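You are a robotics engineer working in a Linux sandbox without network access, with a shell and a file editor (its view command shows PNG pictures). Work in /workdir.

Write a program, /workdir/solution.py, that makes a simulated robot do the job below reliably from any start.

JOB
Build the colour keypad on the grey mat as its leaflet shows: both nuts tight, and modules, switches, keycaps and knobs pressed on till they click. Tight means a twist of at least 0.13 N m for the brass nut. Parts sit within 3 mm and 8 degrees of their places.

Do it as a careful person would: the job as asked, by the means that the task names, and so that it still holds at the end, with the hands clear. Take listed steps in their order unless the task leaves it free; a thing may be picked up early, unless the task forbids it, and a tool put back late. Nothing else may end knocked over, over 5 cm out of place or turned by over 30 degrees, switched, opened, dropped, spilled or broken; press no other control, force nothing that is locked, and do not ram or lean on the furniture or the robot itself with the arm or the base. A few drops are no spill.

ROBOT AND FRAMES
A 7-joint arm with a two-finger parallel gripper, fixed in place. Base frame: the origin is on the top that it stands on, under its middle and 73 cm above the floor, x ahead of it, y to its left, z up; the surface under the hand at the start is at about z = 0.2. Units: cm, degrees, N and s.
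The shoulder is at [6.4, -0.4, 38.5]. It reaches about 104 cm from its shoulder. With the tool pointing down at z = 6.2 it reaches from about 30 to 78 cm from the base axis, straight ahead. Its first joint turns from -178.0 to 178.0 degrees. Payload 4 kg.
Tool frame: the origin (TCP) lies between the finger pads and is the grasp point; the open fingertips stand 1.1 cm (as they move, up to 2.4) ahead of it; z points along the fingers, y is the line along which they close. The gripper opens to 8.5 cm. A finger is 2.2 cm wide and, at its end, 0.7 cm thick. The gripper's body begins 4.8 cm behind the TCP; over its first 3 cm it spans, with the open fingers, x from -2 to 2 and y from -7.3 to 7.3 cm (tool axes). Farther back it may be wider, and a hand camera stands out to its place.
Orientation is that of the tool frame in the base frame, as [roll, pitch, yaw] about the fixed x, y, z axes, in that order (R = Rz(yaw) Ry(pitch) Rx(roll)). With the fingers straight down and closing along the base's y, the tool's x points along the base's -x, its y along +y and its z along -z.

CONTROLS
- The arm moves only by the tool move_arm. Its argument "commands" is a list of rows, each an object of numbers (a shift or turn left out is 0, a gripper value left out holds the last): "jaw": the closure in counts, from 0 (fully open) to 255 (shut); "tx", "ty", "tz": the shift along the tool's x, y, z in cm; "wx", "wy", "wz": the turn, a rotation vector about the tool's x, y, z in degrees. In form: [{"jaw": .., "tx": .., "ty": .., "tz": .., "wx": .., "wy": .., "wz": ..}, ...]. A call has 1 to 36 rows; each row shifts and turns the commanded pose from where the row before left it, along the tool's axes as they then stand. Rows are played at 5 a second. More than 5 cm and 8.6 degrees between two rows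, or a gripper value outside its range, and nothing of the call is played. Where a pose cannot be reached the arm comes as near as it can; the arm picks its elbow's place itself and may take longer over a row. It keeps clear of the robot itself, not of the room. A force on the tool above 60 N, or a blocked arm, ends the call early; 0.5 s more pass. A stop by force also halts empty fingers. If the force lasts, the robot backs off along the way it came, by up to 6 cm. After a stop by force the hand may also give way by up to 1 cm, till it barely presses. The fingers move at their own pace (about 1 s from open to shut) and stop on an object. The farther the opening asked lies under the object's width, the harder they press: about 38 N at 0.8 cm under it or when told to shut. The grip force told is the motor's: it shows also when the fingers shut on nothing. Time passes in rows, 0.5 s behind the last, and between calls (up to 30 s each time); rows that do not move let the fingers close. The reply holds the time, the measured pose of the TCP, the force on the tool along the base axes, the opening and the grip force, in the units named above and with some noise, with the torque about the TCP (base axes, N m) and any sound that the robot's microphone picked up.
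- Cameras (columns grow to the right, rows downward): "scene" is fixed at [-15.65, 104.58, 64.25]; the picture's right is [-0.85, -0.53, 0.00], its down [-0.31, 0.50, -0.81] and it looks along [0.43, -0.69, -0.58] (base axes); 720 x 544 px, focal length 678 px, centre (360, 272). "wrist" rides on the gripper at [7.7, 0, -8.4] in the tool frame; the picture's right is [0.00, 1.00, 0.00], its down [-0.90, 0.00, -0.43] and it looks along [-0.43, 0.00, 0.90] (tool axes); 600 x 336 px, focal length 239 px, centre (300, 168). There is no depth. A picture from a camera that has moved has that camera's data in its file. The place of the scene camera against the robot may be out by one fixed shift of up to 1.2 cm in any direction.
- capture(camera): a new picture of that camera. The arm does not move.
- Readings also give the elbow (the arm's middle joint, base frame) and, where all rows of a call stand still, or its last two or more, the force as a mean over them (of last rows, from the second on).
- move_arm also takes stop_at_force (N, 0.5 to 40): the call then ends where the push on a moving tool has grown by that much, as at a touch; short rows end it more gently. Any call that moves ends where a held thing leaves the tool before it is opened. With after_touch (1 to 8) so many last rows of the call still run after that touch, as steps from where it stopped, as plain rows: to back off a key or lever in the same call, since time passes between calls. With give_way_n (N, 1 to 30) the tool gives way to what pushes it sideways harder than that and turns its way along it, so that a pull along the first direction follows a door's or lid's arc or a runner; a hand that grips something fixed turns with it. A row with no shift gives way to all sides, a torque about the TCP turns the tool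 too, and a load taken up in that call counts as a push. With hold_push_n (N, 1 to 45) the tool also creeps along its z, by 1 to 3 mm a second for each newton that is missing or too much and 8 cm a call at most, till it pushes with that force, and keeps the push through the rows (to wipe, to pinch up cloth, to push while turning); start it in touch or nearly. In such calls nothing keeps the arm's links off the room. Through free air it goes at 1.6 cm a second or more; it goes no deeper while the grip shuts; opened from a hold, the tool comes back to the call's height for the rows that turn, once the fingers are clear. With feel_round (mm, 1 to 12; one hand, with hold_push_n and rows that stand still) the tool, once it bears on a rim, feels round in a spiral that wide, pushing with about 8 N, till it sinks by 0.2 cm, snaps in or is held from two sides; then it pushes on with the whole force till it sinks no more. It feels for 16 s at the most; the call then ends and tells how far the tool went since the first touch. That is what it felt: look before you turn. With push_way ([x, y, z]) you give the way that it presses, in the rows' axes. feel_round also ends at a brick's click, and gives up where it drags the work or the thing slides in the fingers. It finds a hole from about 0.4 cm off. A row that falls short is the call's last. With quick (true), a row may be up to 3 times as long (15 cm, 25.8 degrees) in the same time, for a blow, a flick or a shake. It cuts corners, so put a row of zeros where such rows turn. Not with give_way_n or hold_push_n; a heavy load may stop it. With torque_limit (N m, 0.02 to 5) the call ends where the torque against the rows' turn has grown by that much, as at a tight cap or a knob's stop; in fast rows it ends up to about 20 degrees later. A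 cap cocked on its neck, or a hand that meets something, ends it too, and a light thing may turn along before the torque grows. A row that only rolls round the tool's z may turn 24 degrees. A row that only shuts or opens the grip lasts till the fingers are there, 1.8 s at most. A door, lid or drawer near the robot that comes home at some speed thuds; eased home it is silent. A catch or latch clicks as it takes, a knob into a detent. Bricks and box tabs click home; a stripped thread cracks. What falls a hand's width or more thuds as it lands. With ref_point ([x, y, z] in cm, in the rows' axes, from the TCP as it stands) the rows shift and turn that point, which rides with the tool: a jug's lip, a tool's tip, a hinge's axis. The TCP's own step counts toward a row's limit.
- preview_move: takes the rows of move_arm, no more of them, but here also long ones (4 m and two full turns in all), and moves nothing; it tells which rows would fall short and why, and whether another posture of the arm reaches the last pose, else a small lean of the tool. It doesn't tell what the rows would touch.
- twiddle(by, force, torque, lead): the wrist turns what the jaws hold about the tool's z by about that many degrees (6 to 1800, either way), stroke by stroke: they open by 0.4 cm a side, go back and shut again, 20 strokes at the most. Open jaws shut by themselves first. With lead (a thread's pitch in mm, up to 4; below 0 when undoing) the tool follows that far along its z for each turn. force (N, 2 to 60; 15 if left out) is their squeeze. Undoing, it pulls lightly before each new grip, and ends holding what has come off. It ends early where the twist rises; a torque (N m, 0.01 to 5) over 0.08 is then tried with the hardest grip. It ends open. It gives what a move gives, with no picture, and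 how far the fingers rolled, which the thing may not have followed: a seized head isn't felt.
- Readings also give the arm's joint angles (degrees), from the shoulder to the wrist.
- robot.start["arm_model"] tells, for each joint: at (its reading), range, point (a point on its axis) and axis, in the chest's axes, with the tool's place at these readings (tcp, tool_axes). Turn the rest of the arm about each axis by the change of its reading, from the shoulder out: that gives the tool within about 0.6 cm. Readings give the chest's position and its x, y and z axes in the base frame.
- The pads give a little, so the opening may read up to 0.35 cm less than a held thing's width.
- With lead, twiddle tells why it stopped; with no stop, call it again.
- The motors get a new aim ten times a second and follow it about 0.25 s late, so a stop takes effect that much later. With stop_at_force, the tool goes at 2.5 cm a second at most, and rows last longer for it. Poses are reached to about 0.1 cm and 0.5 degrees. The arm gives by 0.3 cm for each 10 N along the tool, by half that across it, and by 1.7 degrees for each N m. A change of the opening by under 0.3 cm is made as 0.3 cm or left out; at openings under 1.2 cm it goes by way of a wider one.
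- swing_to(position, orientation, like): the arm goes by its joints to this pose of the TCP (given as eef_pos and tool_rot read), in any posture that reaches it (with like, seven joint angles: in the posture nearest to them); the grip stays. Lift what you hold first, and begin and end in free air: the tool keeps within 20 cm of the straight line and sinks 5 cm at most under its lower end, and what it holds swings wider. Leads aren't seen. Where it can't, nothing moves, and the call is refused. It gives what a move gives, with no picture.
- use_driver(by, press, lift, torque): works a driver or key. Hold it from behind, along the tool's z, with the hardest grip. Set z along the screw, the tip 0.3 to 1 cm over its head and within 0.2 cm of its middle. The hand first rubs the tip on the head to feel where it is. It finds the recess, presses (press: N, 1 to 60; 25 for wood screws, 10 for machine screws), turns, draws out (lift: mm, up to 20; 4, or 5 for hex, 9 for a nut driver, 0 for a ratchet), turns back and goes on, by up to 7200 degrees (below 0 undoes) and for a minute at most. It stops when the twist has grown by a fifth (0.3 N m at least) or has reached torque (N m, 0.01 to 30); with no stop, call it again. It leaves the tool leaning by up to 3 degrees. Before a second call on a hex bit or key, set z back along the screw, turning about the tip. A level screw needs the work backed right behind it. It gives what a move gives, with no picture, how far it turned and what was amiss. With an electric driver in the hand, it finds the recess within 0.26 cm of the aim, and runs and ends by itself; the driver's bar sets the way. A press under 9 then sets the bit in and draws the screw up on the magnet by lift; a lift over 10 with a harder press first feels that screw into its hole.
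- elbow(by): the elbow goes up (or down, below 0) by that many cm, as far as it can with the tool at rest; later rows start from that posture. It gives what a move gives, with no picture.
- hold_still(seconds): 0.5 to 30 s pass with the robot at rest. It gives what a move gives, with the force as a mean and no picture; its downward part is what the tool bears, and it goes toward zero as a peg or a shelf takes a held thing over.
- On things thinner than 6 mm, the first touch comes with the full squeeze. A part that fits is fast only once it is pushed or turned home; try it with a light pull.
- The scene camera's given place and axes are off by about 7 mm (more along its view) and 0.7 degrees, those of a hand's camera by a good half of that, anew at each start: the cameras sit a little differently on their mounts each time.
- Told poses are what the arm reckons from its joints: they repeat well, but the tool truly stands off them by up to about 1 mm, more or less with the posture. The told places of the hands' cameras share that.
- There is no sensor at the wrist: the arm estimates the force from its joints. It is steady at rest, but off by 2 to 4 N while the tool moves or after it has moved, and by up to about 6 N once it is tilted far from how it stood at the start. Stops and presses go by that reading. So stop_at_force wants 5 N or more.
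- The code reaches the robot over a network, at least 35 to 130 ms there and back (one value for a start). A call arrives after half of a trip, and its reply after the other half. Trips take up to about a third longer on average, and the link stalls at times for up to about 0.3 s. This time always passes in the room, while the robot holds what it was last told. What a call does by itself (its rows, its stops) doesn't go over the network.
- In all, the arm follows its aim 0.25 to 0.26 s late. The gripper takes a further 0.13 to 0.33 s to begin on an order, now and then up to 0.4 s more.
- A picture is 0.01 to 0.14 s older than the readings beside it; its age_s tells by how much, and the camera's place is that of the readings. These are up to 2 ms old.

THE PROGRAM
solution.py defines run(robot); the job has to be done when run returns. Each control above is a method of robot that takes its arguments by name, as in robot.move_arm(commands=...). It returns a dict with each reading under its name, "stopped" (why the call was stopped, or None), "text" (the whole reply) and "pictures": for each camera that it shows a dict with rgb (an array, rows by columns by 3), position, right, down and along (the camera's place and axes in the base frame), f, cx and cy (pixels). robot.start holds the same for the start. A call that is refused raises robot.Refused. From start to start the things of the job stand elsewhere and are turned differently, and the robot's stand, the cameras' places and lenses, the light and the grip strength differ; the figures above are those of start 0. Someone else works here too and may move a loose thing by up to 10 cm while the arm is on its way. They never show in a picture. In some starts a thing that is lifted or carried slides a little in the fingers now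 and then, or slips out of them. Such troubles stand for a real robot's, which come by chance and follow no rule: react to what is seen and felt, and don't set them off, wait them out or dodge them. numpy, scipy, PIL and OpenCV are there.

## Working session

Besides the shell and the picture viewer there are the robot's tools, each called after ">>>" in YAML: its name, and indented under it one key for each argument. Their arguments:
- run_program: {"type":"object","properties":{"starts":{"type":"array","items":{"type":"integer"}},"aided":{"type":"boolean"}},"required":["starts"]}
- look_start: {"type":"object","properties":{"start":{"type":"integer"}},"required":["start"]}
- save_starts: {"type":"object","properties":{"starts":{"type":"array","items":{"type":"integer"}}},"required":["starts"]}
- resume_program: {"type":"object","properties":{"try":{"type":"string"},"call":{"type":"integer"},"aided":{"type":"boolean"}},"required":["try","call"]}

Start 0 reads:
time: 0.0
eef_pos: [38.83, 36.72, 32.5]
tool_rot: [-180.0, 0.0, 179.9]
contact_force: [0.0, 0.0, 0.0]
wrist_torque: [0.0, 0.0, 0.0]
grip_width: 8.52
gripper_force: 0.0
joint angles: [43.3, 29.0, -7.5, 83.5, 4.0, 67.7, 128.5]
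elbow: [21.21, 13.6, 75.3]
chest position: [0.01, -0.0, 38.48]
chest axes: [[1.0, 0.0, 0.0], [0.0, 1.0, 0.0], [0.0, 0.0, 1.0]]
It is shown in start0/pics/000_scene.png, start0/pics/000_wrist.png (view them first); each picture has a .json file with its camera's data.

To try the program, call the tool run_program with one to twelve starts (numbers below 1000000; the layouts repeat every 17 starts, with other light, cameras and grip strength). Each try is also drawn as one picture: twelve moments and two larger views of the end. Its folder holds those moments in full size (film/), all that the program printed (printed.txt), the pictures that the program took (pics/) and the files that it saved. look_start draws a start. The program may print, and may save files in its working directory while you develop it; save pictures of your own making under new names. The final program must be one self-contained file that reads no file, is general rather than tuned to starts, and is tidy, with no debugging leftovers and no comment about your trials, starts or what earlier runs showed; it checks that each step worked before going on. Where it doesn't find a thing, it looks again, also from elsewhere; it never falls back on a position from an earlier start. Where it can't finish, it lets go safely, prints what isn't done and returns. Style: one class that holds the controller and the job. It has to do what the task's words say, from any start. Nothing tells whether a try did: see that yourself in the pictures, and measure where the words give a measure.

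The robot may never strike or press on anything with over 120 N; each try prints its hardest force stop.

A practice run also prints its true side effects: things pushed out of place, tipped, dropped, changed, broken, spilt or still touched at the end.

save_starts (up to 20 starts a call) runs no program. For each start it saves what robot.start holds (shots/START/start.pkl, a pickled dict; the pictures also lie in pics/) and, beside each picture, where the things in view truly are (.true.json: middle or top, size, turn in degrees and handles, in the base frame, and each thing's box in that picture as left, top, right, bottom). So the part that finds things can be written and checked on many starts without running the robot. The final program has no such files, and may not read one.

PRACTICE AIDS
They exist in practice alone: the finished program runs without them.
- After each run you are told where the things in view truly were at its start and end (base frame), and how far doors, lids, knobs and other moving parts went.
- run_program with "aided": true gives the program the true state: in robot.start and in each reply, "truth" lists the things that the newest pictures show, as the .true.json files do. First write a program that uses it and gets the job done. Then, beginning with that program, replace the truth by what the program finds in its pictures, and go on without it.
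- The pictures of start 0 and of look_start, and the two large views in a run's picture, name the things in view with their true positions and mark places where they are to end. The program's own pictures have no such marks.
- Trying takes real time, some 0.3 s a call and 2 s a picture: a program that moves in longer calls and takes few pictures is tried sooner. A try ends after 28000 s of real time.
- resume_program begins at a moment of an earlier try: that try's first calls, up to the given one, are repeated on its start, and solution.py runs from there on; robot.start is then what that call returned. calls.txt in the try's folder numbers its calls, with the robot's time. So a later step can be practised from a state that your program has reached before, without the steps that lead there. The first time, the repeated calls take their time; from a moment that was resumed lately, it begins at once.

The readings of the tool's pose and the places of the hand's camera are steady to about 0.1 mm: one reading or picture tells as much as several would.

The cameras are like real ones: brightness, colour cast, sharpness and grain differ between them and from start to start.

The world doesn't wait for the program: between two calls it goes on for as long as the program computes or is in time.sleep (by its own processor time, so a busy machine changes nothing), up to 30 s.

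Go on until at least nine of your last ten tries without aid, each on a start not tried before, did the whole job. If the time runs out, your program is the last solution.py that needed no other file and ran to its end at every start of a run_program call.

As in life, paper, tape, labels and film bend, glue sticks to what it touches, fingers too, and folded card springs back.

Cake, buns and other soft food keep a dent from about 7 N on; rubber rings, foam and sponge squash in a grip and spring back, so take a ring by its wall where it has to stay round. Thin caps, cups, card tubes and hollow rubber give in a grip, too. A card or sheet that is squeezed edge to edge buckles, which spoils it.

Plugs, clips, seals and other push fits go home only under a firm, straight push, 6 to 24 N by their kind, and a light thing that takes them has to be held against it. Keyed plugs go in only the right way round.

```bash
cd /workdir; ls -laR . | head -50; cat start0/pics/*.json; nproc; free -g; python3 -V; python3 -c "import cv2, numpy, scipy; print(cv2.__version__, numpy.__version__, scipy.__version__)"
```

```text
.:
total 16
drwxr-xr-x  4 agent agent 4096 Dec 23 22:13 .
drwxr-xr-x 22 root  root  4096 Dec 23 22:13 ..
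drwxr-xr-x  2 agent agent 4096 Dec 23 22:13 pics
drwxr-xr-x  3 agent agent 4096 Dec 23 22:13 start0

./pics:
total 8
drwxr-xr-x 2 agent agent 4096 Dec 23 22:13 .
drwxr-xr-x 4 agent agent 4096 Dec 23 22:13 ..

./start0:
total 12
drwxr-xr-x 3 agent agent 4096 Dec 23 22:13 .
drwxr-xr-x 4 agent agent 4096 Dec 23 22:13 ..
drwxr-xr-x 2 agent agent 4096 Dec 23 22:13 pics

./start0/pics:
total 960
drwxr-xr-x 2 agent agent   4096 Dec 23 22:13 .
drwxr-xr-x 3 agent agent   4096 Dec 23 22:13 ..
-rw-r--r-- 1 agent agent    196 Jan  1  1970 000_scene.json
-rw-r--r-- 1 agent agent 655518 Jan  1  1970 000_scene.png
-rw-r--r-- 1 agent agent    194 Jan  1  1970 000_wrist.json
-rw-r--r-- 1 agent agent 304588 Jan  1  1970 000_wrist.png
{"position": [-15.65, 104.58, 64.25], "right": [-0.8506, -0.5258, 0.0], "down": [-0.3069, 0.4964, -0.812], "along": [0.427, -0.6907, -0.5836], "f": 678.0, "cx": 360.0, "cy": 272.0, "age_s": 0.098}{"position": [31.07, 36.58, 40.92], "right": [-0.0001, 1.0, -0.0006], "down": [0.9023, 0.0003, 0.4311], "along": [0.4311, -0.0005, -0.9023], "f": 239.0, "cx": 300.0, "cy": 168.0, "age_s": 0.103}2
               total        used        free      shared  buff/cache   available
Mem:               3           0           3           0           0           3
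Swap:              0           0           0
Python 3.13.15
4.12.0 2.3.5 1.16.1
```

View /workdir/start0/pics/000_scene.png

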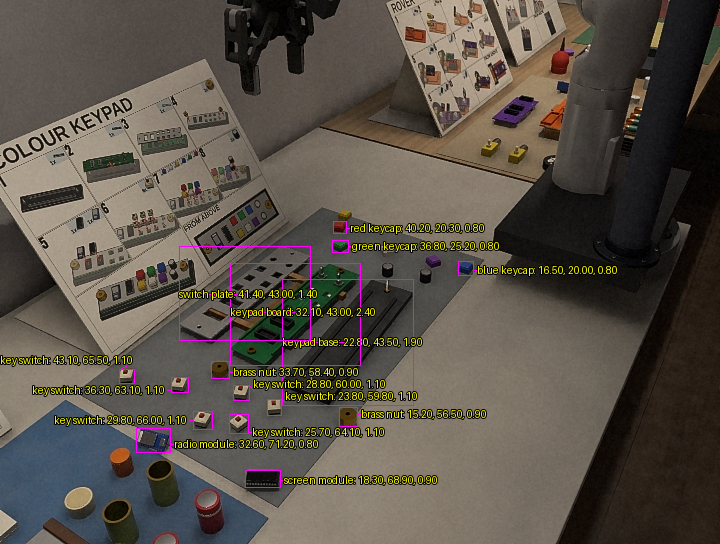

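View /workdir/start0/pics/000_wrist.png

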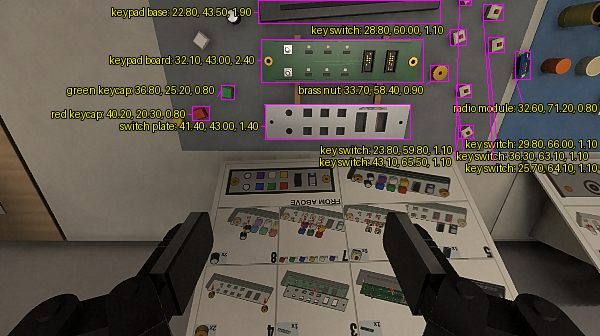

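>>> save_starts:
  starts: [0,1,2,3,4,5,6,7,8,9,10,11,12,13,14,15,16]

```text
shots/0: start.pkl, pics/000_scene.true.json, pics/000_wrist.true.json
shots/1: start.pkl, pics/000_scene.true.json, pics/000_wrist.true.json
shots/2: start.pkl, pics/000_scene.true.json, pics/000_wrist.true.json
shots/3: start.pkl, pics/000_scene.true.json, pics/000_wrist.true.json
shots/4: start.pkl, pics/000_scene.true.json, pics/000_wrist.true.json
shots/5: start.pkl, pics/000_scene.true.json, pics/000_wrist.true.json
shots/6: start.pkl, pics/000_scene.true.json, pics/000_wrist.true.json
shots/7: start.pkl, pics/000_scene.true.json, pics/000_wrist.true.json
shots/8: start.pkl, pics/000_scene.true.json, pics/000_wrist.true.json
shots/9: start.pkl, pics/000_scene.true.json, pics/000_wrist.true.json
shots/10: start.pkl, pics/000_scene.true.json, pics/000_wrist.true.json
shots/11: start.pkl, pics/000_scene.true.json, pics/000_wrist.true.json
shots/12: start.pkl, pics/000_scene.true.json, pics/000_wrist.true.json
shots/13: start.pkl, pics/000_scene.true.json, pics/000_wrist.true.json
shots/14: start.pkl, pics/000_scene.true.json, pics/000_wrist.true.json
shots/15: start.pkl, pics/000_scene.true.json, pics/000_wrist.true.json
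shots/16: start.pkl, pics/000_scene.true.json, pics/000_wrist.true.json
```

```bash
cd /workdir; ls -R shots | head -40; ls pics | head; cat shots/0/pics/*.true.json 2>/dev/null | head -c 9000
```

```text
shots:
0
1
10
11
12
13
14
15
16
2
3
4
5
6
7
8
9

shots/0:
pics
start.pkl

shots/0/pics:
000_scene.json
000_scene.png
000_scene.true.json
000_wrist.json
000_wrist.png
000_wrist.true.json

shots/1:
pics
start.pkl

shots/1/pics:
000_scene.json
000_scene.png
000_scene.true.json
000_wrist.json
{"time_s": 0.0, "things": [{"name": "keypad base", "centre": [22.8, 43.5, 1.9], "size": [25.0, 7.0, 3.3], "yaw": -86.0, "tilt": 0, "foot_top_z": [0.2, 3.5], "box": [282, 279, 413, 405]}, {"name": "keypad board", "centre": [32.1, 43.0, 2.4], "size": [23.6, 5.8, 2.3], "yaw": -90.0, "tilt": 0, "foot_top_z": [1.2, 3.5], "box": [230, 263, 360, 365]}, {"name": "switch plate", "centre": [41.4, 43.0, 1.4], "size": [23.6, 5.8, 0.3], "yaw": -90.0, "tilt": 0, "foot_top_z": [1.2, 1.5], "box": [179, 246, 310, 340]}, {"name": "brass nut", "centre": [33.7, 58.4, 0.9], "size": [2.1, 2.1, 1.4], "yaw": -5.0, "tilt": 0, "foot_top_z": [0.2, 1.6], "box": [211, 361, 229, 378]}, {"name": "brass nut", "centre": [15.2, 56.5, 0.9], "size": [2.1, 2.1, 1.4], "yaw": -28.0, "tilt": 0, "foot_top_z": [0.2, 1.6], "box": [339, 407, 357, 426]}, {"name": "radio module", "centre": [32.6, 71.2, 0.8], "size": [1.9, 3.6, 1.3], "yaw": -76.0, "tilt": 35, "foot_top_z": [-0.3, 1.9], "box": [136, 428, 170, 452]}, {"name": "screen module", "centre": [18.3, 68.9, 0.9], "size": [1.9, 3.6, 1.3], "yaw": -59.0, "tilt": 0, "foot_top_z": [0.2, 1.5], "box": [245, 470, 280, 487]}, {"name": "key switch", "centre": [29.8, 66.0, 1.1], "size": [1.6, 1.6, 1.7], "yaw": -73.0, "tilt": 0, "foot_top_z": [0.2, 1.9], "box": [193, 411, 212, 429]}, {"name":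 "key switch", "centre": [23.8, 59.8, 1.1], "size": [1.6, 1.6, 1.7], "yaw": 129.0, "tilt": 0, "foot_top_z": [0.2, 1.9], "box": [267, 399, 281, 415]}, {"name": "key switch", "centre": [36.3, 63.1, 1.1], "size": [1.6, 1.6, 1.7], "yaw": 24.0, "tilt": 0, "foot_top_z": [0.2, 1.9], "box": [171, 377, 188, 392]}, {"name": "key switch", "centre": [28.8, 60.0, 1.1], "size": [1.6, 1.6, 1.7], "yaw": 24.0, "tilt": 0, "foot_top_z": [0.2, 1.9], "box": [233, 385, 249, 400]}, {"name": "key switch", "centre": [43.1, 65.5, 1.1], "size": [1.6, 1.6, 1.7], "yaw": -143.0, "tilt": 0, "foot_top_z": [0.2, 1.9], "box": [119, 369, 134, 383]}, {"name": "key switch", "centre": [25.7, 64.1, 1.1], "size": [1.6, 1.6, 1.7], "yaw": 80.0, "tilt": 0, "foot_top_z": [0.2, 1.9], "box": [229, 414, 248, 433]}, {"name": "red keycap", "centre": [40.2, 20.3, 0.8], "size": [1.8, 1.8, 1.2], "yaw": 18.0, "tilt": 0, "foot_top_z": [0.2, 1.4], "box": [333, 221, 346, 233]}, {"name": "green keycap", "centre": [36.8, 25.2, 0.8], "size": [1.8, 1.8, 1.2], "yaw": -101.0, "tilt": 0, "foot_top_z": [0.2, 1.4], "box": [332, 240, 348, 252]}, {"name": "blue keycap", "centre": [16.5, 20.0, 0.8], "size": [1.8, 1.8, 1.2], "yaw": -89.0, "tilt": 0, "foot_top_z": [0.2, 1.4], "box": [458, 261, 473, 275]}]}{"time_s": 0.0, "things": [{"name": "keypad base", "centre": [22.8, 43.5, 1.9], "size": [25.0, 7.0, 3.3], "yaw": -86.0, "tilt": 0, "foot_top_z": [0.2, 3.5], "box": [258, 0, 440, 23]}, {"name": "keypad board", "centre": [32.1, 43.0, 2.4], "size": [23.6, 5.8, 2.3], "yaw": -90.0, "tilt": 0, "foot_top_z": [1.2, 3.5], "box": [261, 39, 423, 82]}, {"name": "switch plate", "centre": [41.4, 43.0, 1.4], "size": [23.6, 5.8, 0.3], "yaw": -90.0, "tilt": 0, "foot_top_z": [1.2, 1.5], "box": [265, 104, 410, 139]}, {"name": "brass nut", "centre": [33.7, 58.4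, 0.9], "size": [2.1, 2.1, 1.4], "yaw": -5.0, "tilt": 0, "foot_top_z": [0.2, 1.6], "box": [430, 65, 448, 81]}, {"name": "brass nut", "centre": [15.2, 56.5, 0.9], "size": [2.1, 2.1, 1.4], "yaw": -28.0, "tilt": 0, "foot_top_z": [0.2, 1.6]}, {"name": "radio module", "centre": [32.6, 71.2, 0.8], "size": [1.9, 3.6, 1.3], "yaw": -76.0, "tilt": 35, "foot_top_z": [-0.3, 1.9], "box": [515, 51, 530, 79]}, {"name": "screen module", "centre": [18.3, 68.9, 0.9], "size": [1.9, 3.6, 1.3], "yaw": -59.0, "tilt": 0, "foot_top_z": [0.2, 1.5]}, {"name": "key switch", "centre": [29.8, 66.0, 1.1], "size": [1.6, 1.6, 1.7], "yaw": -73.0, "tilt": 0, "foot_top_z": [0.2, 1.9], "box": [488, 37, 504, 52]}, {"name": "key switch", "centre": [23.8, 59.8, 1.1], "size": [1.6, 1.6, 1.7], "yaw": 129.0, "tilt": 0, "foot_top_z": [0.2, 1.9], "box": [459, 0, 471, 5]}, {"name": "key switch", "centre": [36.3, 63.1, 1.1], "size": [1.6, 1.6, 1.7], "yaw": 24.0, "tilt": 0, "foot_top_z": [0.2, 1.9], "box": [456, 84, 471, 97]}, {"name": "key switch", "centre": [28.8, 60.0, 1.1], "size": [1.6, 1.6, 1.7], "yaw": 24.0, "tilt": 0, "foot_top_z": [0.2, 1.9], "box": [450, 29, 466, 45]}, {"name": "key switch", "centre": [43.1, 65.5, 1.1], "size": [1.6, 1.6, 1.7], "yaw": -143.0, "tilt": 0, "foot_top_z": [0.2, 1.9], "box": [458, 125, 473, 138]}, {"name": "key switch", "centre": [25.7, 64.1, 1.1], "size": [1.6, 1.6, 1.7], "yaw": 80.0, "tilt": 0, "foot_top_z": [0.2, 1.9], "box": [483, 4, 503, 20]}, {"name": "red keycap", "centre": [40.2, 20.3, 0.8], "size": [1.8, 1.8, 1.2], "yaw": 18.0, "tilt": 0, "foot_top_z": [0.2, 1.4], "box": [192, 106, 209, 120]}, {"name": "green keycap", "centre": [36.8, 25.2, 0.8], "size": [1.8, 1.8, 1.2], "yaw": -101.0, "tilt": 0, "foot_top_z": [0.2, 1.4], "box": [221, 85, 234, 99]}, {"name": "blue keycap",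 "centre": [16.5, 20.0, 0.8], "size": [1.8, 1.8, 1.2], "yaw": -89.0, "tilt": 0, "foot_top_z": [0.2, 1.4]}]}
```

```bash
cd /workdir; cat > show_truth.py <<'E'
import json,sys,pickle
for s in sys.argv[1:]:
    T={}
    d=pickle.load(open(f'shots/{s}/start.pkl','rb'))
    print('== start',s,d['eef_pos'],d['tool_rot'], d['pictures']['scene']['position'])
    t=json.load(open(f'shots/{s}/pics/000_scene.true.json'))
    for th in t['things']:
        print('  ',th['name'],th['centre'],th['size'],th['yaw'],th['tilt'],th['foot_top_z'], {k:v for k,v in th.items() if k not in('name','centre','size','yaw','tilt','foot_top_z','box')} or '')
E
python3 show_truth.py 1 2 3; python3 -c "
import pickle
d=pickle.load(open('shots/0/start.pkl','rb'))
for k,v in d.items():
    if k!='pictures': print(k,v)
    else:
        for c,p in v.items(): print(c,{a:(b if a!='rgb' else b.shape) for a,b in p.items()})
"
```

```text
== start 1 [9.45, -44.36, 33.32] [180.0, 0.0, -180.0] [-29.87 -95.76  61.53]
   keypad base [21.1, -47.0, 1.9] [25.0, 7.0, 3.3] -90.0 0 [0.2, 3.5] 
   keypad board [34.7, -52.6, 2.4] [23.6, 5.8, 2.3] -87.0 0 [1.2, 3.5] 
   switch plate [41.4, -47.0, 1.4] [23.6, 5.8, 0.3] -90.0 0 [1.2, 1.5] 
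   brass nut [26.9, -26.0, 0.9] [2.1, 2.1, 1.4] -35.0 0 [0.2, 1.6] 
   brass nut [30.5, -32.1, 0.9] [2.1, 2.1, 1.4] 99.0 0 [0.2, 1.6] 
   radio module [40.4, -26.0, 0.9] [1.9, 3.6, 1.3] 146.0 0 [0.2, 1.5] 
   screen module [34.9, -22.1, 0.9] [1.9, 3.6, 1.3] -37.0 0 [0.2, 1.5] 
   key switch [25.5, -31.7, 1.1] [1.6, 1.6, 1.7] 2.0 0 [0.2, 1.9] 
   key switch [27.6, -36.8, 1.1] [1.6, 1.6, 1.7] -152.0 0 [0.2, 1.9] 
   key switch [35.5, -35.1, 1.1] [1.6, 1.6, 1.7] 33.0 0 [0.2, 1.9] 
   key switch [42.3, -19.6, 1.1] [1.6, 1.6, 1.7] 126.0 0 [0.2, 1.9] 
   key switch [42.0, -31.3, 1.1] [1.6, 1.6, 1.7] 5.0 0 [0.2, 1.9] 
   key switch [14.6, -38.9, 1.0] [1.6, 1.6, 1.7] 177.0 12 [0.0, 2.0] 
   red keycap [42.9, -69.8, 0.8] [1.8, 1.8, 1.2] 175.0 0 [0.2, 1.4] 
   green keycap [32.4, -68.6, 0.8] [1.8, 1.8, 1.2] -147.0 0 [0.2, 1.4] 
   blue keycap [42.9, -63.2, 0.8] [1.8, 1.8, 1.2] -59.0 0 [0.2, 1.4] 
== start 2 [35.44, 28.67, 24.26] [180.0, 0.0, -180.0] [52.56 84.28 71.65]
   keypad base [35.5, 19.1, 1.8] [25.0, 7.0, 3.3] 98.0 1 [0.0, 3.5] 
   keypad board [34.9, -11.8, 1.4] [23.6, 5.8, 2.3] -116.0 0 [0.2, 2.5] 
   switch plate [57.9, 5.6, 1.4] [23.6, 5.8, 0.3] -135.0 0 [1.2, 1.5] 
   brass nut [36.7, 37.9, 0.7] [2.1, 2.1, 1.4] -88.0 0 [0.0, 1.4] 
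   brass nut [59.3, 18.5, 0.9] [2.1, 2.1, 1.4] 146.0 0 [0.2, 1.6] 
   radio module [57.3, 25.7, 0.9] [1.9, 3.6, 1.3] -38.0 0 [0.2, 1.5] 
   screen module [48.4, 28.4, 0.9] [1.9, 3.6, 1.3] -84.0 0 [0.2, 1.5] 
   key switch [67.0, 18.7, 1.1] [1.6, 1.6, 1.7] 37.0 0 [0.2, 1.9] 
   key switch [49.5, 12.1, 1.1] [1.6, 1.6, 1.7] 167.0 0 [0.2, 1.9] 
   key switch [58.7, 34.5, 1.1] [1.6, 1.6, 1.7] 67.0 0 [0.2, 1.9] 
   key switch [72.6, 19.1, 1.1] [1.6, 1.6, 1.7] 83.0 0 [0.2, 1.9] 
   key switch [52.0, 22.4, 1.1] [1.6, 1.6, 1.7] -74.0 0 [0.2, 1.9] 
   key switch [81.1, 15.6, 0.9] [1.6, 1.6, 1.7] 49.0 0 [0.0, 1.7] 
   red keycap [29.7, 5.7, 0.8] [1.8, 1.8, 1.2] -38.0 0 [0.2, 1.4] 
   green keycap [42.1, 4.4, 0.8] [1.8, 1.8, 1.2] -12.0 0 [0.2, 1.4] 
   blue keycap [19.4, 5.7, 0.7] [1.8, 1.8, 1.2] 5.0 7 [0.0, 1.5] 
== start 3 [42.85, 19.35, 26.64] [-180.0, 0.1, -180.0] [-21.71 106.47  64.63]
   keypad base [10.0, 44.3, 1.8] [25.0, 7.0, 3.3] 24.0 1 [0.0, 3.5] 
   keypad board [27.1, 43.0, 2.4] [23.6, 5.8, 2.3] -90.0 0 [1.2, 3.5] 
   switch plate [35.4, 42.3, 1.4] [23.6, 5.8, 0.3] -91.0 0 [1.2, 1.5] 
   brass nut [27.4, 59.6, 0.9] [2.1, 2.1, 1.4] 82.0 0 [0.2, 1.6] 
   brass nut [34.1, 68.6, 0.9] [2.1, 2.1, 1.4] 135.0 0 [0.2, 1.6] 
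   radio module [21.7, 61.4, 0.9] [1.9, 3.6, 1.3] -2.0 0 [0.2, 1.5] 
   screen module [19.1, 68.2, 0.9] [1.9, 3.6, 1.3] -40.0 0 [0.2, 1.5] 
   key switch [12.5, 66.7, 1.1] [1.6, 1.6, 1.7] 66.0 0 [0.2, 1.9] 
   key switch [21.7, 55.4, 1.1] [1.6, 1.6, 1.7] -173.0 0 [0.2, 1.9] 
   key switch [40.2, 63.9, 1.1] [1.6, 1.6, 1.7] 165.0 0 [0.2, 1.9] 
   key switch [9.7, 70.8, 1.0] [1.6, 1.6, 1.7] 61.0 13 [0.0, 2.0] 
   key switch [12.2, 57.8, 1.1] [1.6, 1.6, 1.7] 139.0 0 [0.2, 1.9] 
   key switch [17.8, 61.3, 1.1] [1.6, 1.6, 1.7] 104.0 0 [0.2, 1.9] 
   red keycap [40.7, 15.4, 0.8] [1.8, 1.8, 1.2] 150.0 9 [0.0, 1.5] 
   green keycap [14.6, 32.5, 0.8] [1.8, 1.8, 1.2] -26.0 0 [0.2, 1.4] 
   blue keycap [21.7, 20.9, 0.8] [1.8, 1.8, 1.2] -118.0 0 [0.2, 1.4] 
stopped None
text time: 0.0
eef_pos: [38.83, 36.72, 32.5]
tool_rot: [-180.0, 0.0, 179.9]
contact_force: [0.0, 0.0, 0.0]
wrist_torque: [0.0, 0.0, 0.0]
grip_width: 8.52
gripper_force: 0.0
joint angles: [43.3, 29.0, -7.5, 83.5, 4.0, 67.7, 128.5]
elbow: [21.21, 13.6, 75.3]
chest position: [0.01, -0.0, 38.48]
chest axes: [[1.0, 0.0, 0.0], [0.0, 1.0, 0.0], [0.0, 0.0, 1.0]]
time 0.0
eef_pos [38.83, 36.72, 32.5]
tool_rot [-180.0, 0.0, 179.9]
contact_force [0.0, 0.0, 0.0]
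wrist_torque [0.0, 0.0, 0.0]
grip_width 8.52
gripper_force 0.0
joint angles [43.3, 29.0, -7.5, 83.5, 4.0, 67.7, 128.5]
elbow [21.21, 13.6, 75.3]
chest position [0.01, -0.0, 38.48]
chest axes [[1.0, 0.0, 0.0], [0.0, 1.0, 0.0], [0.0, 0.0, 1.0]]
scene {'position': array([-15.65, 104.58,  64.25]), 'right': array([-0.8506, -0.5258,  0.    ]), 'down': array([-0.3069,  0.4964, -0.812 ]), 'along': array([ 0.427 , -0.6907, -0.5836]), 'f': 678.0, 'cx': 360.0, 'cy': 272.0, 'age_s': 0.098, 'rgb': (544, 720, 3)}
wrist {'position': array([31.07, 36.58, 40.92]), 'right': array([-1.e-04,  1.e+00, -6.e-04]), 'down': array([9.023e-01, 3.000e-04, 4.311e-01]), 'along': array([ 4.311e-01, -5.000e-04, -9.023e-01]), 'f': 239.0, 'cx': 300.0, 'cy': 168.0, 'age_s': 0.103, 'rgb': (336, 600, 3)}
arm_model {'at': [43.3, 29.01, -7.52, 83.51, 3.97, 67.72, 128.54], 'range': [[-175.0, 175.0], [-126.0, 126.0], [-175.0, 175.0], [2.0, 145.0], [-175.0, 175.0], [-117.0, 117.0], [-175.0, 175.0]], 'point': [[6.0, 0.0, -12.83], [6.37, -0.39, 0.0], [14.23, 6.14, 18.4], [21.17, 13.55, 36.84], [32.72, 29.03, 28.98], [38.83, 36.7, 24.97], [38.83, 36.71, 8.23]], 'axis': [[0.0, 0.0, 1.0], [-0.6858, 0.7277, 0.0], [-0.3529, -0.3326, -0.8745], [-0.7632, 0.643, 0.0635], [-0.5777, -0.723, 0.3789], [-0.7814, 0.624, -0.0006], [-0.0007, 0.0001, 1.0]], 'slides': [False, False, False, False, False, False, False], 'tcp': [38.84, 36.71, -5.98], 'tool_axes': [[-1.0, 0.0012, -0.0007], [0.0012, 1.0, -0.0001], [0.0007, -0.0001, -1.0]]}
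```

```bash
cd /workdir; mkdir -p v; python3 -c "
import cv2,numpy as np
ims=[cv2.imread(f'shots/{s}/pics/000_scene.png') for s in range(17)]
for k in range(0,16,4):
    cv2.imwrite(f'v/m{k}.png',np.vstack([np.hstack(ims[k:k+2]),np.hstack(ims[k+2:k+4])]))
ims=[cv2.imread(f'shots/{s}/pics/000_wrist.png') for s in range(17)]
cv2.imwrite('v/w.png',np.vstack([np.hstack(ims[k:k+3]) for k in range(0,12,3)]))
im=cv2.imread('shots/0/pics/000_scene.png')
cv2.imwrite('v/leaf0.png',cv2.resize(im[50:360,0:300],None,fx=4,fy=4,interpolation=cv2.INTER_CUBIC))
"
```

```text
(no output)
```

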